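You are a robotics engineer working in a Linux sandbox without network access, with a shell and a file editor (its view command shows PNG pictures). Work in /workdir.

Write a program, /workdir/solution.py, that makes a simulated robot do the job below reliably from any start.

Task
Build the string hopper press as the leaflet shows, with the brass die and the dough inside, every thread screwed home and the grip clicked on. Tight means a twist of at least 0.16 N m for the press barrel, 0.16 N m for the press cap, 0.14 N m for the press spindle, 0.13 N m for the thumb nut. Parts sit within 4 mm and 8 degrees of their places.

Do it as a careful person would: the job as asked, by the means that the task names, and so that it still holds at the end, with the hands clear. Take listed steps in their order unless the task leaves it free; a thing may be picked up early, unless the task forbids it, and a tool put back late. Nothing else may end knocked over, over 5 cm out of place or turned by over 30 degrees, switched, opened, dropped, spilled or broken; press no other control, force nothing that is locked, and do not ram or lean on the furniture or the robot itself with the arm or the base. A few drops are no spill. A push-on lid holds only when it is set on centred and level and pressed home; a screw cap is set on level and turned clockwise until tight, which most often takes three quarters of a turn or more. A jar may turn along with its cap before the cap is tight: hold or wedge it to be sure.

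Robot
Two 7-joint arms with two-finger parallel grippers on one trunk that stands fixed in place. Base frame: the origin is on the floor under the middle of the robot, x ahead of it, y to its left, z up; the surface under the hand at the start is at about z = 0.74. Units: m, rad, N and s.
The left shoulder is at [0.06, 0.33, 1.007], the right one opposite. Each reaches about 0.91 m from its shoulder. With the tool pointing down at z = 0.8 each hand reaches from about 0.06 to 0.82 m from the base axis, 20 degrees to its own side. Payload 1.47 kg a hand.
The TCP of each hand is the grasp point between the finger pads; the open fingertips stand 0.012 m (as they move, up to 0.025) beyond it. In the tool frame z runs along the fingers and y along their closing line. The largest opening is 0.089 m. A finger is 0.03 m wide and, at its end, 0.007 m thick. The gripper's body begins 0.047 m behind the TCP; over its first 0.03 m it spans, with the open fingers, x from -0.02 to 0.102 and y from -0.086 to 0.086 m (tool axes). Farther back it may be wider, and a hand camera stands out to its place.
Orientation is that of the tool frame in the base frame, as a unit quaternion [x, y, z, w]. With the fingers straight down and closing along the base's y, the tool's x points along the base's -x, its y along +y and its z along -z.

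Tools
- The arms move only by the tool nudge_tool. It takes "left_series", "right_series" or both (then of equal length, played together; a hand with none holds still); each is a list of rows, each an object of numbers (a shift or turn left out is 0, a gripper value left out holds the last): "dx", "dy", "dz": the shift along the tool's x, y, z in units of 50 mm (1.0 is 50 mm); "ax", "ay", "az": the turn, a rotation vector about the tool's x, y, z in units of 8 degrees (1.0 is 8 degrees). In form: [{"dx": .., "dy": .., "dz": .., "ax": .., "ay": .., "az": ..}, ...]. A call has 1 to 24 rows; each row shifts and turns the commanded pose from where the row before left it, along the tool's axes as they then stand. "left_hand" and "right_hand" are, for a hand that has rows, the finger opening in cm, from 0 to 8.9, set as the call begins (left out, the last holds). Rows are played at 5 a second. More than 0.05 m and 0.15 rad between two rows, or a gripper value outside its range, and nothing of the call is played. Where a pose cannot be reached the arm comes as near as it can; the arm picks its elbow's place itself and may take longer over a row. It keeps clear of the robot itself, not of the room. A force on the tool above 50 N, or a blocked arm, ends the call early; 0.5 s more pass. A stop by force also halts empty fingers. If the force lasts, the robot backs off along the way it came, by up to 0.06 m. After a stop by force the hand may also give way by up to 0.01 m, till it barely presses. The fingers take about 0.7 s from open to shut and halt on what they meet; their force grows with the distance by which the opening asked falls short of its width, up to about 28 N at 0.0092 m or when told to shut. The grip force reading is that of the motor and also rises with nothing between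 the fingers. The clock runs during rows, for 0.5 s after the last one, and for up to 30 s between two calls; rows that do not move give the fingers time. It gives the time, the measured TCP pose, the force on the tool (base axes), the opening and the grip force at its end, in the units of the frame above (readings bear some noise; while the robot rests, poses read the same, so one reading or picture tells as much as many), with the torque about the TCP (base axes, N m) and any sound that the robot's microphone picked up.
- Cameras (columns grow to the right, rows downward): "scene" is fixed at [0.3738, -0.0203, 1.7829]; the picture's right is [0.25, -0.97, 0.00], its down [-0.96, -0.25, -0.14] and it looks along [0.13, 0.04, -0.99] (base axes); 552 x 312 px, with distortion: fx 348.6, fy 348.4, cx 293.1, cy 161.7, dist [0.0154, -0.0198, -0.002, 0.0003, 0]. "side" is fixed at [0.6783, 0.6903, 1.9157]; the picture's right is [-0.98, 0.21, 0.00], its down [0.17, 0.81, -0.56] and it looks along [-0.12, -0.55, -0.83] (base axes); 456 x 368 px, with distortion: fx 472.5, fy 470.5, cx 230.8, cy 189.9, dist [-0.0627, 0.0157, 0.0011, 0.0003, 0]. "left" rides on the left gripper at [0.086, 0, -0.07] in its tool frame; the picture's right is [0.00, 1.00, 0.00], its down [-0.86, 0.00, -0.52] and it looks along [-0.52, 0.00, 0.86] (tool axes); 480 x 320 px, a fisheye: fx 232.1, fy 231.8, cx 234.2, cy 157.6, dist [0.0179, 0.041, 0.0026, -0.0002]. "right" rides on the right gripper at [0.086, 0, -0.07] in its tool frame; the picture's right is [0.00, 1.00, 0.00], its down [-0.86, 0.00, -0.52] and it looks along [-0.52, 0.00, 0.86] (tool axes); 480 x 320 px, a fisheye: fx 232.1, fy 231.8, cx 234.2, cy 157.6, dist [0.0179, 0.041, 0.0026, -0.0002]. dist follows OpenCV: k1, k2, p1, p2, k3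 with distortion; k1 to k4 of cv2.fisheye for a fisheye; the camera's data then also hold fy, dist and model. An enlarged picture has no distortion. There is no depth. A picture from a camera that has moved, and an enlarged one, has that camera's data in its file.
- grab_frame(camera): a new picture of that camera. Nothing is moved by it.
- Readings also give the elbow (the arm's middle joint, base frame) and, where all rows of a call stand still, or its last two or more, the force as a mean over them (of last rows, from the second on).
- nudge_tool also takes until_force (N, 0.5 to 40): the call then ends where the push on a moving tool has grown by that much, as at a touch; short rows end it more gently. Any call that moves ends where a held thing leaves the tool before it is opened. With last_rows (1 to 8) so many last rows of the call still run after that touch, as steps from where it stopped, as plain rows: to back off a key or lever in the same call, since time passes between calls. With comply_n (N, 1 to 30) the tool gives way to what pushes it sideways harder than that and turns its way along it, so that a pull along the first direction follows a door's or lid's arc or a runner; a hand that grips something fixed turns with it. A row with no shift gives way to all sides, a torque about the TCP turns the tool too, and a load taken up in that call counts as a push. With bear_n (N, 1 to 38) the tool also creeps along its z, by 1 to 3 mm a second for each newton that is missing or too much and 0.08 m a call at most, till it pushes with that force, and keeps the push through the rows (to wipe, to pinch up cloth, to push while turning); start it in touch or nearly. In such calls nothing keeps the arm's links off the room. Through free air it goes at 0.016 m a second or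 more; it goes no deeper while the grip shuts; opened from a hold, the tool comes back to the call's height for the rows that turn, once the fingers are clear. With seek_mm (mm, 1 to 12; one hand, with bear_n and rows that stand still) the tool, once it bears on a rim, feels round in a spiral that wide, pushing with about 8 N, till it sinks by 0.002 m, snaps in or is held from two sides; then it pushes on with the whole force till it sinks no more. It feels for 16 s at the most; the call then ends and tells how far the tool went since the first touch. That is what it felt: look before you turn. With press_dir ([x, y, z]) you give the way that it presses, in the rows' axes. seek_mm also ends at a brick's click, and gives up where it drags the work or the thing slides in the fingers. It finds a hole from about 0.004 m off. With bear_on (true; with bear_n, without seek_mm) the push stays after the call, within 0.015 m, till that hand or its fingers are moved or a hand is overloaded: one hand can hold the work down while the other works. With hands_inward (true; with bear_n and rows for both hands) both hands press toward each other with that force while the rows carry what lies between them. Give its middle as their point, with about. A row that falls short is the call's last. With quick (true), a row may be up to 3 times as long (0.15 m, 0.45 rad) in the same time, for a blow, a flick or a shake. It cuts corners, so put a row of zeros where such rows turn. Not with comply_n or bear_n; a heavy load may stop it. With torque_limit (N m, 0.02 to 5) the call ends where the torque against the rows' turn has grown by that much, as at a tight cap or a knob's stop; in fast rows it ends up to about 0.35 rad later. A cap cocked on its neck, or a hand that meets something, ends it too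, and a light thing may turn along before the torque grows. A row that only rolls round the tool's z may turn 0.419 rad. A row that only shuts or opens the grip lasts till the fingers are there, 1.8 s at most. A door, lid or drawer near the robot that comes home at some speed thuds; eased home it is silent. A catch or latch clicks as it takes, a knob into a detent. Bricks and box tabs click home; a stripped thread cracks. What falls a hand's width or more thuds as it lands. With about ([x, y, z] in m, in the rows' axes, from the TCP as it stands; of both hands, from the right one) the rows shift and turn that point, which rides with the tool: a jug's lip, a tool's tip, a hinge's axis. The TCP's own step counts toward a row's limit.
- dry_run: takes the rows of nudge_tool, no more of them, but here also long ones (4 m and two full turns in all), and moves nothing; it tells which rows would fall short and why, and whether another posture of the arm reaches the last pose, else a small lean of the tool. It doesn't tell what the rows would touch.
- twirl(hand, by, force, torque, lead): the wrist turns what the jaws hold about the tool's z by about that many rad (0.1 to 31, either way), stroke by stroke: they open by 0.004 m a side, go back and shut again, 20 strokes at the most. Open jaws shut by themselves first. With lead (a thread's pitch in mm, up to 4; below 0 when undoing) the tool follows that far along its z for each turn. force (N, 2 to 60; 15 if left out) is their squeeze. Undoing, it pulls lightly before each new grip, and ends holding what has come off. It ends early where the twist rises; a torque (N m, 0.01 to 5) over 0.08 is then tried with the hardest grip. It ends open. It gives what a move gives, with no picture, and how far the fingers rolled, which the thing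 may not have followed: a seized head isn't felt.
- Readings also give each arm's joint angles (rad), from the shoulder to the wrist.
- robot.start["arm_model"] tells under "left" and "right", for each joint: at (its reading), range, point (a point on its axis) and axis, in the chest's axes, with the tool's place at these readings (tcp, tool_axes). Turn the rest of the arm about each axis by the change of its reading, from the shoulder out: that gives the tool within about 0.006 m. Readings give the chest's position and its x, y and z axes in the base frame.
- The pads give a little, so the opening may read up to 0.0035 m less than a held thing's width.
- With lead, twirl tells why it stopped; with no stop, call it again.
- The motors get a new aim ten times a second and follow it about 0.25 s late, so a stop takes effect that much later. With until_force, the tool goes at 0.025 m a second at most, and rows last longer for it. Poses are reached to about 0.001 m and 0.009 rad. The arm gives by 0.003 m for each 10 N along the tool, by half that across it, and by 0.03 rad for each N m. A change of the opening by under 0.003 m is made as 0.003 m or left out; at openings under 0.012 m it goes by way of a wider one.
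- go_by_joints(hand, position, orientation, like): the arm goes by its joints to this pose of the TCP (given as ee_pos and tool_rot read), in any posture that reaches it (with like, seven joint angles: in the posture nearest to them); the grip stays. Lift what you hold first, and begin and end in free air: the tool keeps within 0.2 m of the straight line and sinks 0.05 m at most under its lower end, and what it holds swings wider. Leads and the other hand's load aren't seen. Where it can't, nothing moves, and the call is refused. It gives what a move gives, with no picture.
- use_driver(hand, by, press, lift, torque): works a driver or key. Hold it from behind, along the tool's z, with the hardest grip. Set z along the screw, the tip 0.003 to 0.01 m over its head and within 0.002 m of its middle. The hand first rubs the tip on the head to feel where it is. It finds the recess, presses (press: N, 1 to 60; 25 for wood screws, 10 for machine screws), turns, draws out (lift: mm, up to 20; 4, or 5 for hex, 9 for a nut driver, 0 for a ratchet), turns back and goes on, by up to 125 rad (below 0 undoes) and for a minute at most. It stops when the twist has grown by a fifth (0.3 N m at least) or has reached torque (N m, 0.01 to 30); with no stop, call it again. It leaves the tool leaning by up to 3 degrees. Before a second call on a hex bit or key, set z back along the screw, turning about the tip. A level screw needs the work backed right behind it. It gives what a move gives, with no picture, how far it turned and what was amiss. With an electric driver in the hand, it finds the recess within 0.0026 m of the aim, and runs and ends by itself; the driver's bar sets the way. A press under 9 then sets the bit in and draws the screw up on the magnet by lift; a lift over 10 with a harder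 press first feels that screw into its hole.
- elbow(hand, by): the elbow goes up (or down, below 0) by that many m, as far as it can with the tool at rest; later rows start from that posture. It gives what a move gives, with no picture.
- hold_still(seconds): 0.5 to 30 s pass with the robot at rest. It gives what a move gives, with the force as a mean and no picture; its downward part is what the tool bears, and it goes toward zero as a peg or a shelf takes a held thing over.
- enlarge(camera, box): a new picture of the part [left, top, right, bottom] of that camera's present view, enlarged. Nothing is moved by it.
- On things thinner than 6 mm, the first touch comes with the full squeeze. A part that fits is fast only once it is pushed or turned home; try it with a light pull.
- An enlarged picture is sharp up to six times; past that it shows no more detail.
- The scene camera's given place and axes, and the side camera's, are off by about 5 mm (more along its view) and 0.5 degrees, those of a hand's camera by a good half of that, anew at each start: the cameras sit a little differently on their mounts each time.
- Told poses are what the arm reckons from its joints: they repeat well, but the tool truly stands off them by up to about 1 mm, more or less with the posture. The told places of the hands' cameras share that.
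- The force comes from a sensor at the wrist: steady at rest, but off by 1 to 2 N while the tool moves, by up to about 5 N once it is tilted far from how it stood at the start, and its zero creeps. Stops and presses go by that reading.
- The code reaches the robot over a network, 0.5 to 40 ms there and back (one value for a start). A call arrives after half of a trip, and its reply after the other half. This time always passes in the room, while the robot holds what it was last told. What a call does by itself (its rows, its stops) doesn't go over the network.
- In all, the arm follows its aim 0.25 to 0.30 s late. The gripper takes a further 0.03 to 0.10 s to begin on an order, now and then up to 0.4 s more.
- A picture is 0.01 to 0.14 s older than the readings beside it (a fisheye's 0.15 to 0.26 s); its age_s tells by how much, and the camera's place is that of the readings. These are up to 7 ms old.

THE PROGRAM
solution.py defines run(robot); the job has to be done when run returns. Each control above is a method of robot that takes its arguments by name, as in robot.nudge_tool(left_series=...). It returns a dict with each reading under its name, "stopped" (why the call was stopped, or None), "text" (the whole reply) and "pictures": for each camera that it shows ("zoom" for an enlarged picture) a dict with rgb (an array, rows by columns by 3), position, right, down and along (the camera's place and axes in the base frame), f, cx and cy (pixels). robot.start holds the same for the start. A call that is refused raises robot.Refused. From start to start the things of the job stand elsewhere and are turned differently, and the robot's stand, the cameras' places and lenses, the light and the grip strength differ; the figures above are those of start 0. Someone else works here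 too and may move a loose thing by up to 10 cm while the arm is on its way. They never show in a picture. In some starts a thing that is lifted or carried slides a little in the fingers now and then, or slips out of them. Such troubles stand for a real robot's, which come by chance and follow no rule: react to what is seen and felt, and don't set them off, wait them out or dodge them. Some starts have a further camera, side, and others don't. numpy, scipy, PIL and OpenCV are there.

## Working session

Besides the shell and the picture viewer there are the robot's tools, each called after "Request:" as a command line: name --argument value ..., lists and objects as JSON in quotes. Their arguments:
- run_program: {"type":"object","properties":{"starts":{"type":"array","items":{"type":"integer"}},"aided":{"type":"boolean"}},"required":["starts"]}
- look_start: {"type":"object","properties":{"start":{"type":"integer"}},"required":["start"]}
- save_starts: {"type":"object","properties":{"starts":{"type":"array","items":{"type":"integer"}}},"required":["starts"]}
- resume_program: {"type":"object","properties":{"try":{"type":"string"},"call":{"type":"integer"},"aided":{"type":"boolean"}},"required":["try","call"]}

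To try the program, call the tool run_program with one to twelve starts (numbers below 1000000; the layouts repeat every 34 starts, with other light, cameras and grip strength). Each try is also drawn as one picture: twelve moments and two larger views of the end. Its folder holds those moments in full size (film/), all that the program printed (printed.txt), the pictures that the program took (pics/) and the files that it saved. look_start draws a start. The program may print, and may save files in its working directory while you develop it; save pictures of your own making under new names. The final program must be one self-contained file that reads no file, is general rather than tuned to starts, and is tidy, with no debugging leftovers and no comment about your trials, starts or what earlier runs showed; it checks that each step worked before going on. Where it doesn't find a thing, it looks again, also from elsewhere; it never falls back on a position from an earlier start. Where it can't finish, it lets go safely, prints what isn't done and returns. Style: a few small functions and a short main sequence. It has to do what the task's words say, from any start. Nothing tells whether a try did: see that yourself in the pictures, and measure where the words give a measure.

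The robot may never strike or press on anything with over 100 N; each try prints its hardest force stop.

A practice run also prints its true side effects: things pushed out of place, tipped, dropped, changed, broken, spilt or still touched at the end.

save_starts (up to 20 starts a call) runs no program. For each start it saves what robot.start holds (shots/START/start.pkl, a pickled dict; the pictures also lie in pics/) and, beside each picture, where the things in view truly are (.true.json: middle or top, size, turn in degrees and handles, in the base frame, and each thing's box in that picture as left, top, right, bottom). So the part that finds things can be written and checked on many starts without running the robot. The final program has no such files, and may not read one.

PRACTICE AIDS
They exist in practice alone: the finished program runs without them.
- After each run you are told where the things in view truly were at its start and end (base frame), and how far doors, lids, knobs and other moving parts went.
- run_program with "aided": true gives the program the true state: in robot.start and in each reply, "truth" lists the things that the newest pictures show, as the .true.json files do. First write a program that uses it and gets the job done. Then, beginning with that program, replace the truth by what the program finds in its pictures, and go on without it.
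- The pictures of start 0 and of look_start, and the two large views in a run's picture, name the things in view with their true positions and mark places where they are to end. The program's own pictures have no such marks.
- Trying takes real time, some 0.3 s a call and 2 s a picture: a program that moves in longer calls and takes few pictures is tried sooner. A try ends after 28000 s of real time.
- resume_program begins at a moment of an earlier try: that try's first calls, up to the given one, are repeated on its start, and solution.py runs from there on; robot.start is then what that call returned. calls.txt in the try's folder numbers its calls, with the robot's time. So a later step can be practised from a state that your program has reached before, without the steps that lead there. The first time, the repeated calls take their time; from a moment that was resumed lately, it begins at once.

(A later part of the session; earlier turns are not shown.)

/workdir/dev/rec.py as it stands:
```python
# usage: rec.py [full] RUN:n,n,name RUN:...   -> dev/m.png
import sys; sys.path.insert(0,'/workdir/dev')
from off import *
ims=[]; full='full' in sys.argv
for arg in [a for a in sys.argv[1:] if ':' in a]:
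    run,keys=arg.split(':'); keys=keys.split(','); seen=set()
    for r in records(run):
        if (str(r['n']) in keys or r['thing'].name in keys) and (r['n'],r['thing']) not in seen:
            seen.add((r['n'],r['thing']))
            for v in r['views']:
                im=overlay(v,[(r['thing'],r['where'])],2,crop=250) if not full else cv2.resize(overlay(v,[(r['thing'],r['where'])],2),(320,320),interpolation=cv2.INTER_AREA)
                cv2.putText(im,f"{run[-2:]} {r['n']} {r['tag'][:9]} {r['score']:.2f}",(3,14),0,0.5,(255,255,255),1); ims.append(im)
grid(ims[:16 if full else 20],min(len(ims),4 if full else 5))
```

Request:
run_program --starts '[0,1,5,16,17,22,31]' --aided true

```text
start 0: the program ran to its end; ended at 1258 s after 539 calls; force stops 0; side effects: none; picture: runs/027_start0/film.png
truly, at the start (base frame, m): press stand middle [0.606, 0.022, 0.796], turned -90.0 degrees; brass die middle [0.503, 0.175, 0.757], turned -94.0 degrees; rice dough roll middle [0.602, 0.266, 0.772], turned -152.0 degrees; press piston middle [0.6, 0.162, 0.76], turned 90.0 degrees; press crank middle [0.481, -0.166, 0.762], turned 147.0 degrees; press barrel middle [0.713, 0.184, 0.777], turned -131.0 degrees; press cap middle [0.602, -0.153, 0.767], turned 40.0 degrees; press spindle middle [0.724, -0.165, 0.762], turned -84.0 degrees; thumb nut middle [0.744, -0.244, 0.759], turned 27.0 degrees; crank grip middle [0.545, -0.259, 0.761], turned -31.0 degrees; steel star die middle [0.514, 0.256, 0.757], turned 90.0 degrees; beech board middle [0.606, 0.022, 0.757], turned -90.0 degrees
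truly, at the end (base frame, m): press stand middle [0.606, 0.022, 0.796], turned -90.0 degrees; brass die middle [0.606, 0.021, 0.843], turned -124.0 degrees; rice dough roll middle [0.607, 0.02, 0.872], turned -145.0 degrees; press piston middle [0.607, 0.022, 0.904], turned 66.0 degrees; press crank middle [0.58, 0.011, 0.979], turned -159.0 degrees; press barrel middle [0.606, 0.022, 0.873], turned 49.0 degrees; press cap middle [0.606, 0.022, 0.92], turned 82.0 degrees; press spindle middle [0.606, 0.022, 0.953], turned -68.0 degrees; thumb nut middle [0.606, 0.022, 0.988], turned 24.0 degrees; crank grip middle [0.552, 0.0, 0.992], turned -57.0 degrees
[251s #119] Trouble: the barrel is not where it was
[289s #137] Trouble: the barrel is not where it was
[355s #173] Trouble: the barrel is not where it was

start 1: the program ran to its end; ended at 1107 s after 472 calls; force stops 0; side effects: none; picture: runs/027_start1/film.png
truly, at the start (base frame, m): press stand middle [0.609, 0.005, 0.796], turned -91.0 degrees; brass die middle [0.592, 0.315, 0.754], turned -172.0 degrees; rice dough roll middle [0.722, 0.271, 0.772], turned -128.0 degrees; press piston middle [0.62, 0.165, 0.76], turned 161.0 degrees; press crank middle [0.465, -0.138, 0.762], turned -167.0 degrees; press barrel middle [0.71, 0.184, 0.777], turned -115.0 degrees; press cap middle [0.598, -0.135, 0.767], turned 89.0 degrees; press spindle middle [0.723, -0.208, 0.762], turned -23.0 degrees; thumb nut middle [0.591, -0.22, 0.759], turned -161.0 degrees; crank grip middle [0.544, -0.198, 0.761], turned -93.0 degrees; steel star die middle [0.522, 0.241, 0.757], turned 89.0 degrees; beech board middle [0.609, 0.005, 0.757], turned -91.0 degrees
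truly, at the end (base frame, m): press stand middle [0.609, 0.006, 0.796], turned -91.0 degrees; brass die middle [0.61, 0.005, 0.843], turned 147.0 degrees; rice dough roll middle [0.608, 0.007, 0.872], turned -143.0 degrees; press piston middle [0.61, 0.005, 0.904], turned 169.0 degrees; press crank middle [0.582, 0.01, 0.979], turned 169.0 degrees; press barrel middle [0.609, 0.006, 0.873], turned 74.0 degrees; press cap middle [0.609, 0.006, 0.92], turned 70.0 degrees; press spindle middle [0.609, 0.006, 0.953], turned -100.0 degrees; thumb nut middle [0.609, 0.006, 0.988], turned 152.0 degrees; crank grip middle [0.553, 0.016, 0.992], turned -91.0 degrees
[265s #127] Trouble: the barrel is not where it was

start 5: the program ran to its end; ended at 1265 s after 554 calls; force stops 0; side effects: none; picture: runs/027_start5/film.png
truly, at the start (base frame, m): press stand middle [0.625, -0.012, 0.796], turned 178.0 degrees; brass die middle [0.551, 0.155, 0.757], turned -146.0 degrees; rice dough roll middle [0.7, 0.294, 0.772], turned 107.0 degrees; press piston middle [0.73, 0.218, 0.76], turned 126.0 degrees; press crank middle [0.452, -0.186, 0.758], turned 100.0 degrees; press barrel middle [0.711, 0.13, 0.777], turned 147.0 degrees; press cap middle [0.618, -0.215, 0.767], turned -15.0 degrees; press spindle middle [0.726, -0.166, 0.762], turned 5.0 degrees; thumb nut middle [0.712, -0.289, 0.759], turned -116.0 degrees; crank grip middle [0.546, -0.278, 0.761], turned -24.0 degrees; steel star die middle [0.523, 0.238, 0.757], turned 90.0 degrees; beech board middle [0.613, 0.003, 0.757], turned -90.0 degrees
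truly, at the end (base frame, m): press stand middle [0.625, -0.012, 0.796], turned 178.0 degrees; brass die middle [0.626, -0.012, 0.843], turned 175.0 degrees; rice dough roll middle [0.627, -0.011, 0.872], turned 51.0 degrees; press piston middle [0.624, -0.012, 0.904], turned 86.0 degrees; press crank middle [0.61, 0.012, 0.979], turned 122.0 degrees; press barrel middle [0.625, -0.012, 0.873], turned -167.0 degrees; press cap middle [0.625, -0.012, 0.92], turned 47.0 degrees; press spindle middle [0.625, -0.012, 0.953], turned 123.0 degrees; thumb nut middle [0.625, -0.012, 0.988], turned -122.0 degrees; crank grip middle [0.594, 0.037, 0.992], turned 139.0 degrees
[278s #122] Trouble: the barrel is not home
[348s #165] Trouble: the barrel is not where it was
[419s #208] Trouble: the barrel is not where it was

start 16: the program ran to its end; ended at 775 s after 386 calls; force stops 0; side effects: none; picture: runs/027_start16/film.png
truly, at the start (base frame, m): press stand middle [0.613, -0.047, 0.796], turned -90.0 degrees; brass die middle [0.523, 0.088, 0.757], turned 90.0 degrees; rice dough roll middle [0.721, 0.178, 0.772], turned 161.0 degrees; press piston middle [0.638, 0.161, 0.76], turned 83.0 degrees; press crank middle [0.72, -0.297, 0.762], turned 57.0 degrees; press barrel middle [0.741, 0.098, 0.777], turned -93.0 degrees; press cap middle [0.62, -0.227, 0.767], turned 1.0 degrees; press spindle middle [0.756, -0.019, 0.762], turned -164.0 degrees; thumb nut middle [0.653, -0.366, 0.75], turned 178.0 degrees; crank grip middle [0.684, -0.389, 0.751], turned -93.0 degrees; steel star die middle [0.523, 0.188, 0.757], turned 90.0 degrees; beech board middle [0.613, -0.047, 0.757], turned -90.0 degrees; green napkin middle [0.588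, -0.613, 0.763], its own corners [[0.603, -0.617, 0.741], [0.621, -0.51, 0.741], [0.556, -0.545, 0.754], [0.571, -0.733, 0.741]], 23% lying open
truly, at the end (base frame, m): press stand middle [0.613, -0.047, 0.796], turned -90.0 degrees; brass die middle [0.378, 0.051, 0.747], turned -179.0 degrees; rice dough roll middle [0.721, 0.178, 0.772], turned 161.0 degrees; press piston middle [0.638, 0.161, 0.76], turned 83.0 degrees; press crank middle [0.72, -0.297, 0.762], turned 57.0 degrees; press barrel middle [0.749, 0.098, 0.777], turned -17.0 degrees; press cap middle [0.62, -0.227, 0.767], turned 1.0 degrees; press spindle middle [0.757, -0.022, 0.762], turned -108.0 degrees; thumb nut middle [0.653, -0.366, 0.75], turned 178.0 degrees; crank grip middle [0.684, -0.389, 0.751], turned -93.0 degrees
[100s #57] Trouble: stopped (left hand): the held thing left the tool; the commanded pose is now the measured one
[208s #107] Trouble: stopped in row 4 (left hand): the held thing left the tool; the commanded pose is now the measured one
[327s #162] Trouble: stopped (left hand): the held thing left the tool; the commanded pose is now the measured one
[394s #191] Trouble: stopped (left hand): the held thing left the tool; the commanded pose is now the measured one
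[663s #330] Trouble: the brass die does not stay in place
[770s #384] Trouble: stopped in row 5 (left hand): the held thing left the tool; the commanded pose is now the measured one
[770s #384] Not done: brass die, barrel, dough, piston, cap, spindle, crank, thumb nut, grip

start 17: the program ran to its end; ended at 1056 s after 439 calls; force stops 0; side effects: none; picture: runs/027_start17/film.png
truly, at the start (base frame, m): press stand middle [0.713, -0.047, 0.796], turned -90.0 degrees; brass die middle [0.579, 0.094, 0.757], turned 34.0 degrees; rice dough roll middle [0.741, 0.303, 0.76], turned 3.0 degrees; press piston middle [0.736, 0.128, 0.76], turned -97.0 degrees; press crank middle [0.633, -0.296, 0.762], turned 72.0 degrees; press barrel middle [0.837, -0.054, 0.777], turned -138.0 degrees; press cap middle [0.713, -0.207, 0.767], turned -61.0 degrees; press spindle middle [0.857, 0.008, 0.76], turned -75.0 degrees; thumb nut middle [0.683, -0.278, 0.759], turned -35.0 degrees; crank grip middle [0.677, -0.376, 0.751], turned -133.0 degrees; steel star die middle [0.623, 0.188, 0.757], turned 90.0 degrees
truly, at the end (base frame, m): press stand middle [0.632, -0.04, 0.796], turned -91.0 degrees; brass die middle [0.632, -0.039, 0.843], turned 12.0 degrees; rice dough roll middle [0.632, -0.04, 0.872], turned -55.0 degrees; press piston middle [0.633, -0.04, 0.904], turned -95.0 degrees; press crank middle [0.604, -0.04, 0.979], turned 180.0 degrees; press barrel middle [0.632, -0.04, 0.873], turned 125.0 degrees; press cap middle [0.632, -0.04, 0.92], turned -39.0 degrees; press spindle middle [0.632, -0.04, 0.953], turned -179.0 degrees; thumb nut middle [0.632, -0.04, 0.988], turned -49.0 degrees; crank grip middle [0.574, -0.04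, 0.992], turned 138.0 degrees

start 22: the program ran to its end; ended at 478 s after 233 calls; force stops 0; side effects: none; picture: runs/027_start22/film.png
truly, at the start (base frame, m): press stand middle [0.607, 0.062, 0.796], turned -92.0 degrees; brass die middle [0.599, 0.336, 0.757], turned 85.0 degrees; rice dough roll middle [0.718, 0.407, 0.76], turned -178.0 degrees; press piston middle [0.608, 0.202, 0.76], turned 88.0 degrees; press crank middle [0.641, -0.246, 0.76], turned -36.0 degrees; press barrel middle [0.681, 0.215, 0.777], turned -143.0 degrees; press cap middle [0.591, -0.078, 0.767], turned 88.0 degrees; press spindle middle [0.711, -0.11, 0.762], turned -142.0 degrees; thumb nut middle [0.528, -0.168, 0.759], turned -7.0 degrees; crank grip middle [0.717, -0.193, 0.761], turned 93.0 degrees; steel star die middle [0.527, 0.3, 0.757], turned 88.0 degrees; green napkin middle [0.588, -0.513, 0.763], its own corners [[0.603, -0.517, 0.741], [0.621, -0.41, 0.741], [0.556, -0.445, 0.754], [0.571, -0.633, 0.741]], 23% lying open; beech board middle [0.607, 0.062, 0.757], turned -92.0 degrees
truly, at the end (base frame, m): press stand middle [0.58, 0.047, 0.796], turned -92.0 degrees; brass die middle [0.598, 0.336, 0.757], turned 85.0 degrees; rice dough roll middle [0.718, 0.407, 0.76], turned -178.0 degrees; press piston middle [0.607, 0.201, 0.76], turned 88.0 degrees; press crank middle [0.64, -0.247, 0.76], turned -35.0 degrees; press barrel middle [0.685, 0.208, 0.777], turned -67.0 degrees; press cap middle [0.59, -0.078, 0.767], turned 88.0 degrees; press spindle middle [0.708, -0.108, 0.762], turned 165.0 degrees; thumb nut middle [0.527, -0.169, 0.759], turned -7.0 degrees; crank grip middle [0.719, -0.194, 0.761], turned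 13.0 degrees
[112s #73] Trouble: the brass die is not where it was
[169s #99] Trouble: the brass die is not where it was
[240s #125] Trouble: no way to take hold of the brass die
[326s #166] Trouble: no way to take hold of the brass die
[388s #190] Trouble: the brass die is not where it was
[478s #233] Trouble: no way to take hold of the brass die
[478s #233] Not done: brass die, barrel, dough, piston, cap, spindle, crank, thumb nut, grip

start 31: the program ran to its end; ended at 1416 s after 648 calls; force stops 0; side effects: none; picture: runs/027_start31/film.png
truly, at the start (base frame, m): press stand middle [0.656, 0.012, 0.796], turned -91.0 degrees; brass die middle [0.496, 0.157, 0.753], turned 58.0 degrees; rice dough roll middle [0.711, 0.31, 0.772], turned 173.0 degrees; press piston middle [0.711, 0.222, 0.76], turned -128.0 degrees; press crank middle [0.723, -0.303, 0.758], turned -27.0 degrees; press barrel middle [0.743, 0.151, 0.792], turned 89.0 degrees; press cap middle [0.647, -0.153, 0.767], turned 136.0 degrees; press spindle middle [0.742, -0.1, 0.762], turned 19.0 degrees; thumb nut middle [0.633, -0.321, 0.749], turned 37.0 degrees; crank grip middle [0.514, -0.196, 0.761], turned 2.0 degrees; beech board middle [0.656, 0.012, 0.757], turned -91.0 degrees
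truly, at the end (base frame, m): press stand middle [0.609, -0.002, 0.796], turned -88.0 degrees; brass die middle [0.61, -0.002, 0.843], turned 118.0 degrees; rice dough roll middle [0.609, -0.004, 0.872], turned 157.0 degrees; press piston middle [0.609, -0.003, 0.904], turned -145.0 degrees; press crank middle [0.601, 0.025, 0.979], turned 106.0 degrees; press barrel middle [0.609, -0.002, 0.873], turned 55.0 degrees; press cap middle [0.609, -0.002, 0.92], turned 135.0 degrees; press spindle middle [0.609, -0.002, 0.953], turned -73.0 degrees; thumb nut middle [0.609, -0.002, 0.988], turned -25.0 degrees; crank grip middle [0.593, 0.053, 0.992], turned -42.0 degrees
[192s #122] Trouble: the brass die is not where it was
[847s #381] Trouble: stopped (right hand): the held thing left the tool; the commanded pose is now the measured one
[980s #464] Trouble: the thumb nut has turned in the fingers
[1044s #501] Trouble: the thumb nut has turned in the fingers
```

```bash
cd /workdir; grep -h " end " runs/027*/log.txt | cut -c1-40; for s in 0 1 5 22 31; do echo "== $s"; grep -B2 "PRINT" runs/027_start$s/log.txt | grep -v "^--" | grep -v "PRINT" | cut -c1-190 | head -8; done; echo; sed -n '5,48p' runs/027_start16/log.txt | grep -v "recognise\|survey\|clear_h\|mount" | cut -c1-170
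```

```text
[1258s #539] end MB 1007 ['brass die', '
[1107s #472] end MB 939 ['brass die', 'b
[775s #386] end MB 448 []
[1056s #439] end MB 883 ['brass die', 'b
[478s #233] end MB 496 []
[1416s #648] end MB 1025 ['brass die', '
[1265s #554] end MB 1032 ['brass die', '
== 0
[242s #112]    ['fingers rolled: 17.767', 'stopped: the twist at the wrist rose to the torque asked for']
[251s #119]   seen barrel [0.55, 0.35, 0.54, 0.37, 0.41, 0.38, 0.38, 0.54, 0.55, 0.55, 0.38, 0.38, 0.26] [607.9  22.3 819.6] tilt 0.3 yaw -9 moved [ 0.1  0.1 -9.3] ERR [  2.    0.1 -10.9]
[268s #131] mount barrel
[289s #137]   seen barrel [0.22, 0.01, 0.06, 0.02, 0.08, 0.03, 0.05, 0.31, 0.32, 0.31, 0.02, 0.02, 0.03] [ 602.1 -152.9  748.2] tilt 1.8 yaw 11 moved [-5.3 11.2 -0.9] ERR [  -3.3 -176.   -82
[342s #166] mount barrel
[355s #173]   seen barrel [0.13, 0.06, 0.06, 0.17, 0.04, 0.12, 0.13, 0.11, 0.18, 0.06, 0.13, 0.12, 0.1] [658.6  48.  778. ] tilt 94.0 yaw 50 moved [ 24.9 -15.5  -2.5] ERR [ 85.2  -1.2 -97.9]
== 1
[256s #120]    ['fingers rolled: 17.785', 'stopped: the twist at the wrist rose to the torque asked for']
[265s #127]   seen barrel [0.5, 0.31, 0.32, 0.33, 0.26, 0.36, 0.41, 0.52, 0.52, 0.52, 0.09, 0.3, 0.11] [608.9   8.4 820.3] tilt 0.2 yaw -15 moved [ 0.1  0.3 -8.2] ERR [  0.    3.3 -10.2]
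== 5
[270s #115]    ['fingers rolled: 0.175', 'stopped: the twist at the wrist rose to the torque asked for']
[278s #122]   seen barrel [0.54, 0.37, 0.37, 0.33, 0.09, 0.38, 0.22, 0.56, 0.55, 0.56, 0.19, 0.19, 0.19] [626.   -9.7 820.4] tilt 0.1 yaw 142 moved [ 0.4 -0.2 -9.4] ERR [  0.9   2.3 -10.1]
[338s #158] mount barrel
[348s #165]   seen barrel [-0.02, 0.02, 0.05, 0.12, 0.1, 0.05, 0.07, 0.1, 0.13, 0.1, 0.09, 0.1, 0.14] [ 612.2 -241.6  780.6] tilt 92.8 yaw -20 moved [16.2  9.7  1. ] ERR [   1.8 -189.8  -94.
[409s #201] mount barrel
[419s #208]   seen barrel [0.12, 0.09, 0.11, 0.0, 0.06, 0.1, 0.03, 0.03, 0.03, 0.03, -0.05, -0.04, -0.02] [ 619.5 -204.2  747.8] tilt 41.0 yaw -173 moved [  4.9 -10.4   2.7] ERR [  -5.2 -220
== 22
[104s #66]   seen stand [0.98] [581.2  46.3 749.5] tilt 0.0 yaw 0 moved [ 0.7  0.  -0.1] ERR [ 1.2 -0.7 -0.5]
[112s #73]   seen brass die [0.04, 0.23, 0.12, 0.12, 0.1, 0.19, 0.17, 0.21, 0.21, 0.2, 0.0, 0.08, 0.09] [ 645.3 -270.9  756.9] tilt 53.5 yaw 144 moved [ -8.5 -18.2   3. ] ERR [  50.7 -602.5 
[159s #92] mount brass die
[169s #99]   seen brass die [0.08, 0.21, 0.19, 0.12, 0.11, -0.0, 0.15, 0.24, 0.26, 0.18, -0.02, 0.01, 0.02] [ 637.7 -263.1  759.8] tilt 50.4 yaw 137 moved [-13.4 -10.9   5.1] ERR [  43.5 -59
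[227s #124] plan_hold left brass die none cpu 8
[240s #125] plan_hold right brass die none cpu 3
[308s #165] plan_hold left brass die none cpu 15
[326s #166] plan_hold right brass die none cpu 15
== 31
[192s #121]   fit measure_load barrel 0.79 moved [0.  0.2 0.5] turned [-0.  -1.6 -0. ] ERR [-0.3 -1.9  0.2]
[192s #122]   fit measure_press brass die 0.14 moved [-1.2  1.  -0. ] turned [-0.  0.  0.] ERR [ 5.3 -4.9 -0.2]
[845s #380] set_on right
[847s #381]   stop go_by_joints stopped (right hand): the held thing left the tool; the commanded pose is now the measured one
[976s #461] set_on right
[980s #464]   fit measure_load thumb nut 0.45 moved [ 0.4  0.3 -0.8] turned [-0.4  0.1  0.6] ERR [ 1.2 -0.1 -2.6]
[1039s #497] set_on right
[1044s #501]   fit measure_load thumb nut 0.43 moved [-0.3  0.4 -0.6] turned [ 0.2 -0.8  0.7] ERR [-0.   0.8 -2.5]

[80s #48]   seen brass die [0.96, 0.64, 0.09, 0.61, 0.36, 0.15, 0.64, 0.96, 0.95, 0.96, 0.64, 0.64, 0.64] [521.6  88.7 748.8] tilt 0.2 yaw 102 moved [-1.   0.8 -2.2] ERR 
[80s #48] plan_hold left brass die cost 1.6 w 48/60 lean 0 slant 0 tip [0.  0.  7.1] cpu 6
[80s #48] plan_seat left [611.8 -46.1 835.6] tilt 0.0 yaw 60 cpu 0
[91s #52]   fit approach brass die 0.94 moved [-0.1  0.1  0. ] turned [-0.  0. -0.] ERR [-1.5  0.8 -1.1]
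[96s #55] grasp left w 47.3 f 27.8 cpu 0
[98s #56] plan_seat left [611.8 -46.1 835.6] tilt 0.0 yaw 120 cpu 0
[98s #56] set_on left
[100s #57]   stop go_by_joints stopped (left hand): the held thing left the tool; the commanded pose is now the measured one
[100s #57] PRINT Trouble: stopped (left hand): the held thing left the tool; the commanded pose is now the measured one [0.0, 88.7]
[142s #76]   seen brass die [1.05, 1.08, 0.6, 0.14, 0.11, 0.17, 0.59, 1.07, 1.07, 1.07, 0.58, 0.58, 0.58] [375.1  47.6 753.4] tilt 179.6 yaw -1 moved [ -7.2   2.8 -10. ] 
[142s #76] plan_hold left brass die cost 18.0 w 48/60 lean 0 slant 180 tip [ 0.  -0.  11.1] cpu 4
[151s #77] plan_hold right brass die cost 17.9 w 48/60 lean 0 slant 180 tip [-0.   0.  11.1] cpu 4
[159s #81]   fit approach brass die 1.01 moved [0.2 0.5 0.1] turned [ 0.1 -0.  -0. ] ERR [ 7.3  5.  -5.5]
[164s #84] grasp left w 47.3 f 27.7 cpu 0
[165s #85] plan_seat left None cpu 0
[165s #85] set_down left
[165s #85] plan_rest left [380.   47.  762.7] tilt 154.9 yaw 4 cpu 1
[170s #88]   stop nudge_tool stopped in row 4 (left hand): the force on the tool changed by as much as was asked; the commanded pose now li
[180s #96]   seen brass die [0.98, 1.08, 0.61, 0.34, 0.25, 0.25, 0.61, 1.08, 1.08, 1.07, 0.57, 0.58, 0.58] [381.4  50.9 753.6] tilt 179.3 yaw -6 moved [ 0.5  1.3 -9.7] ER
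[180s #96] plan_hold left brass die cost 17.9 w 48/60 lean 1 slant 180 tip [ 0.  -0.  11.1] cpu 4
[188s #97] plan_hold right brass die cost 17.9 w 48/60 lean 1 slant 180 tip [ 0.  -0.  11.1] cpu 4
[197s #101]   fit approach brass die 1.04 moved [ 0.3 -0.1  0.1] turned [ 0.1 -0.1  0. ] ERR [-1.4  0.8 -0.3]
[202s #104] grasp left w 47.6 f 27.9 cpu 0
[204s #105] plan_seat left None cpu 0
[204s #105] set_down left
[204s #105] plan_rest left [378.5  47.4 762.7] tilt 154.9 yaw 6 cpu 1
[208s #107]   stop nudge_tool stopped in row 4 (left hand): the held thing left the tool; the commanded pose is now the measured one
[208s #107] PRINT Trouble: stopped in row 4 (left hand): the held thing left the tool; the commanded pose is now the measured one [4.8, 88.7]
[260s #132]   seen brass die [0.26, 1.12, 0.66, 0.13, 0.43, 0.3, 0.67, 1.12, 1.12, 1.13, 0.39, 0.64, 0.66] [381.9  53.9 754.2] tilt 179.9 yaw 0 moved [-6.3  1.5 -9.2] ERR
[260s #132] plan_hold left brass die cost 17.4 w 48/60 lean 0 slant 180 tip [-0.   0.  12.1] cpu 5
[271s #133] plan_hold right brass die cost 17.4 w 48/60 lean 0 slant 180 tip [-0.   0.  12.1] cpu 4
[279s #137]   fit approach brass die 1.01 moved [0.  0.2 0.1] turned [-0.1  0.   0. ] ERR [  1.9   4.  -58.7]
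[284s #140] grasp left w 47.6 f 27.8 cpu 0
[286s #141] plan_seat left None cpu 0
[286s #141] set_down left
```

```bash
cd /workdir && grep -h "upright barrel" runs/027_start{0,1,5,17}/log.txt | cut -c1-150; sed -n '/#9[0-9]\]/,/#122\]/p' runs/027_start31/log.txt | cut -c1-150 | head -12; grep "#46[0-4]\]\|#50[01]\]\|#4[45][0-9]\]" runs/027_start31/log.txt | cut -c1-210 | head -24 | grep -v "fit measure_load"; grep recognise runs/027_start22/log.txt | head -1 | cut -c1-400; python dev/rec.py full 027_start0:119 027_start31:122,464,501 027_start22:42,124,165 
```

```text
[162s #105]   upright barrel 0.99 [607.8  22.  835.3] tilt 0.0 yaw -25 ERR [ 1.9 -0.  -1.2]
[431s #215]   upright barrel 0.95 [607.3  22.1 828.8] tilt 0.2 yaw -28 ERR [ 1.4  0.2 -1.7]
[176s #113]   upright barrel 0.97 [609.2   8.2 835.8] tilt 0.1 yaw -0 ERR [ 0.2  3.3 -0.7]
[334s #169]   upright barrel 0.98 [609.2   8.2 830.3] tilt 0.1 yaw -32 ERR [ 0.2  3.2 -0.2]
[361s #183]   upright barrel 0.95 [609.3   8.  830.2] tilt 0.1 yaw -32 ERR [ 0.2  3.  -0.3]
[177s #107]   upright barrel 0.98 [625.8  -9.6 836.1] tilt 0.2 yaw 120 ERR [ 0.7  1.5 -0.4]
[493s #251]   upright barrel 0.96 [624.8 -11.1 830.3] tilt 0.1 yaw 3 ERR [-0.3  0.9 -0.2]
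[522s #265]   upright barrel 0.97 [624.9 -11.3 830.3] tilt 0.1 yaw 1 ERR [-0.2  0.7 -0.2]
[209s #129]   upright barrel 1.04 [632.1 -38.9 835.8] tilt 0.1 yaw 28 ERR [-0.9  1.1 -0.7]
[140s #91]   seen brass die [0.76, 0.58] [616.2  -8.3 835.7] tilt 0.2 yaw -25 moved [ 0.4 -0.9 -0. ] ERR [-0.7 -2.3 -0.3]
[140s #91]   upright brass die 0.77 [616.3  -8.3 835.7] tilt 0.0 yaw -28 ERR [-0.7 -2.3 -0.3]
[140s #91] mount barrel
[147s #97]   seen barrel [1.01, 0.33, 0.15, 0.22, 0.16, 0.25, 0.24, 1.02, 1.02, 1.01, 0.24, 0.23, 0.22] [741.3 148.2 749.9] tilt 0.1 yaw 6 moved [-0.7
[147s #97] plan_hold left barrel cost 0.6 w 49/61 lean 0 slant 0 tip [ 0.  -0.  28.9] cpu 6
[147s #97] plan_seat left [616.3  -8.3 834.2] tilt 0.0 yaw -28 cpu 0
[160s #102]   fit approach barrel 0.95 moved [-0.2 -0.3  0.1] turned [ 0.   0.1 -0. ] ERR [-0.8 -2.   0.4]
[166s #105] grasp left w 48.5 f 26.3 cpu 0
[167s #106] plan_seat left [616.3  -8.3 834.2] tilt 0.0 yaw -28 cpu 0
[167s #106] set_on left
[172s #110]   fit measure_load barrel 0.74 moved [ 0.3 -0.7  0.2] turned [ 1.5 -1.   0. ] ERR [-1.4 -2.7 -0.2]
[172s #111]   fit measure_press brass die 0.72 moved [0.3 0.4 0.1] turned [-0.  0.  0.] ERR [-0.5 -1.9 -0.2]
[957s #452]   seen thumb nut [0.81, 0.52, 0.49, 0.49, 0.53, 0.46, 0.53, 0.81, 0.81, 0.8, 0.56, 0.53, 0.54] [ 439.2 -141.9  750. ] tilt 90.3 yaw 1 moved [-1.2 -3.  -0.1] ERR [ 0.1 -2.  -0. ]
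[957s #452] plan_hold right thumb nut cost 7.5 w 22/34 lean 15 slant 75 tip [-1.3  3.8 13.5] cpu 2
[957s #452] plan_seat right [609.7  -3.5 985. ] tilt 0.0 yaw -10 cpu 0
[964s #453] plan_hold left thumb nut cost 7.8 w 22/34 lean 15 slant 75 tip [-1.3  3.8 13.5] cpu 2
[964s #453] plan_seat left [609.7  -3.5 985. ] tilt 0.0 yaw 170 cpu 0
[970s #457]   fit approach thumb nut 0.65 moved [-0.1 -0.4  0. ] turned [-0. -0. -0.] ERR [ 0.  -2.4 -0. ]
[974s #460] grasp right w 22.0 f 25.5 cpu 0
[976s #461] plan_seat right [609.7  -3.5 985. ] tilt 0.0 yaw -10 cpu 0
[976s #461] set_on right
[980s #464] PRINT Trouble: the thumb nut has turned in the fingers [88.0, 22.0]
[980s #464] clear_hands
[1044s #501] PRINT Trouble: the thumb nut has turned in the fingers [88.0, 22.0]
[1044s #501] clear_hands
[52s #42] recognise s die 0.61 [  51.8 -587.4    4.4]; arrel 0.91 [ 0.6 -0.3  0.3]; dough 0.65 [-116.6  -73.2   16.3]; iston 0.99 [ 0.3 -0.1  1.4]; cap 1.09 [0.6 0.7 1. ]; indle 0.83 [0.5 0.6 0.5]; crank 1.08 [ 0.5  0.8 -0.1]; b nut 0.91 [0.7 0.9 0.1]; grip 0.90 [0.1 1.9 3.4]; r die 0.93  FOUND ['cap', 'crank', 'piston', 'star die', 'thumb nut', 'barrel', 'grip', 'spindle', 'dough'] cpu 21
```

View /workdir/dev/m.png

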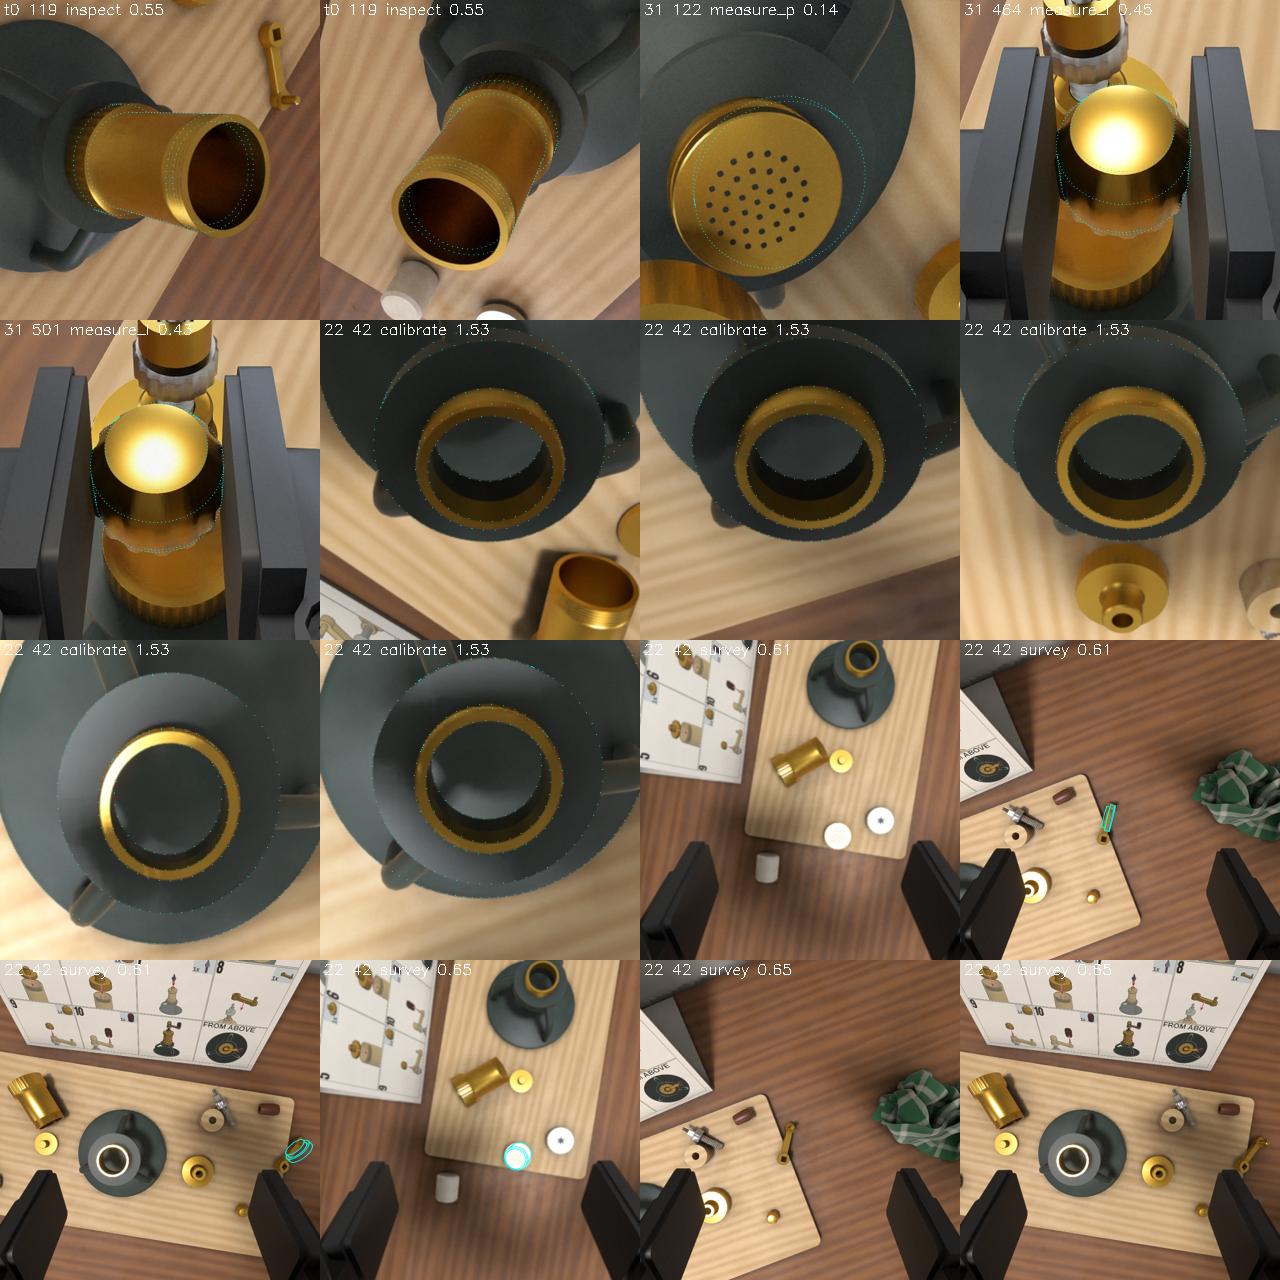

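```bash
cd /workdir; ls; wc -l src/*.py dev/*.py
```

```text
__pycache__
dev
pics
runs
shots
solution.py
src
start0
    93 src/00_head.py
   139 src/10_shapes.py
   107 src/15_things.py
   185 src/20_vision.py
   144 src/25_find.py
   240 src/30_arm.py
   167 src/40_plan.py
   429 src/50_job.py
    90 dev/base.py
    39 dev/collect.py
     2 dev/e.py
    16 dev/e1.py
    12 dev/e2.py
    32 dev/e3.py
    29 dev/e4.py
    32 dev/e5.py
    11 dev/e6.py
     6 dev/e7.py
     9 dev/ed.py
    91 dev/hook.py
    36 dev/kin.py
    46 dev/lib0.py
    13 dev/montage.py
    56 dev/off.py
    13 dev/rec.py
    47 dev/shape.py
    25 dev/shape2.py
     7 dev/showdata.py
    19 dev/t.py
    12 dev/t2.py
    25 dev/t3.py
    10 dev/t4.py
     7 dev/t5.py
    16 dev/t6.py
    16 dev/t_close.py
    26 dev/t_plan.py
    22 dev/t_seat.py
    10 dev/t_survey.py
    14 dev/truth.py
    14 dev/walls.py
  2307 total
```

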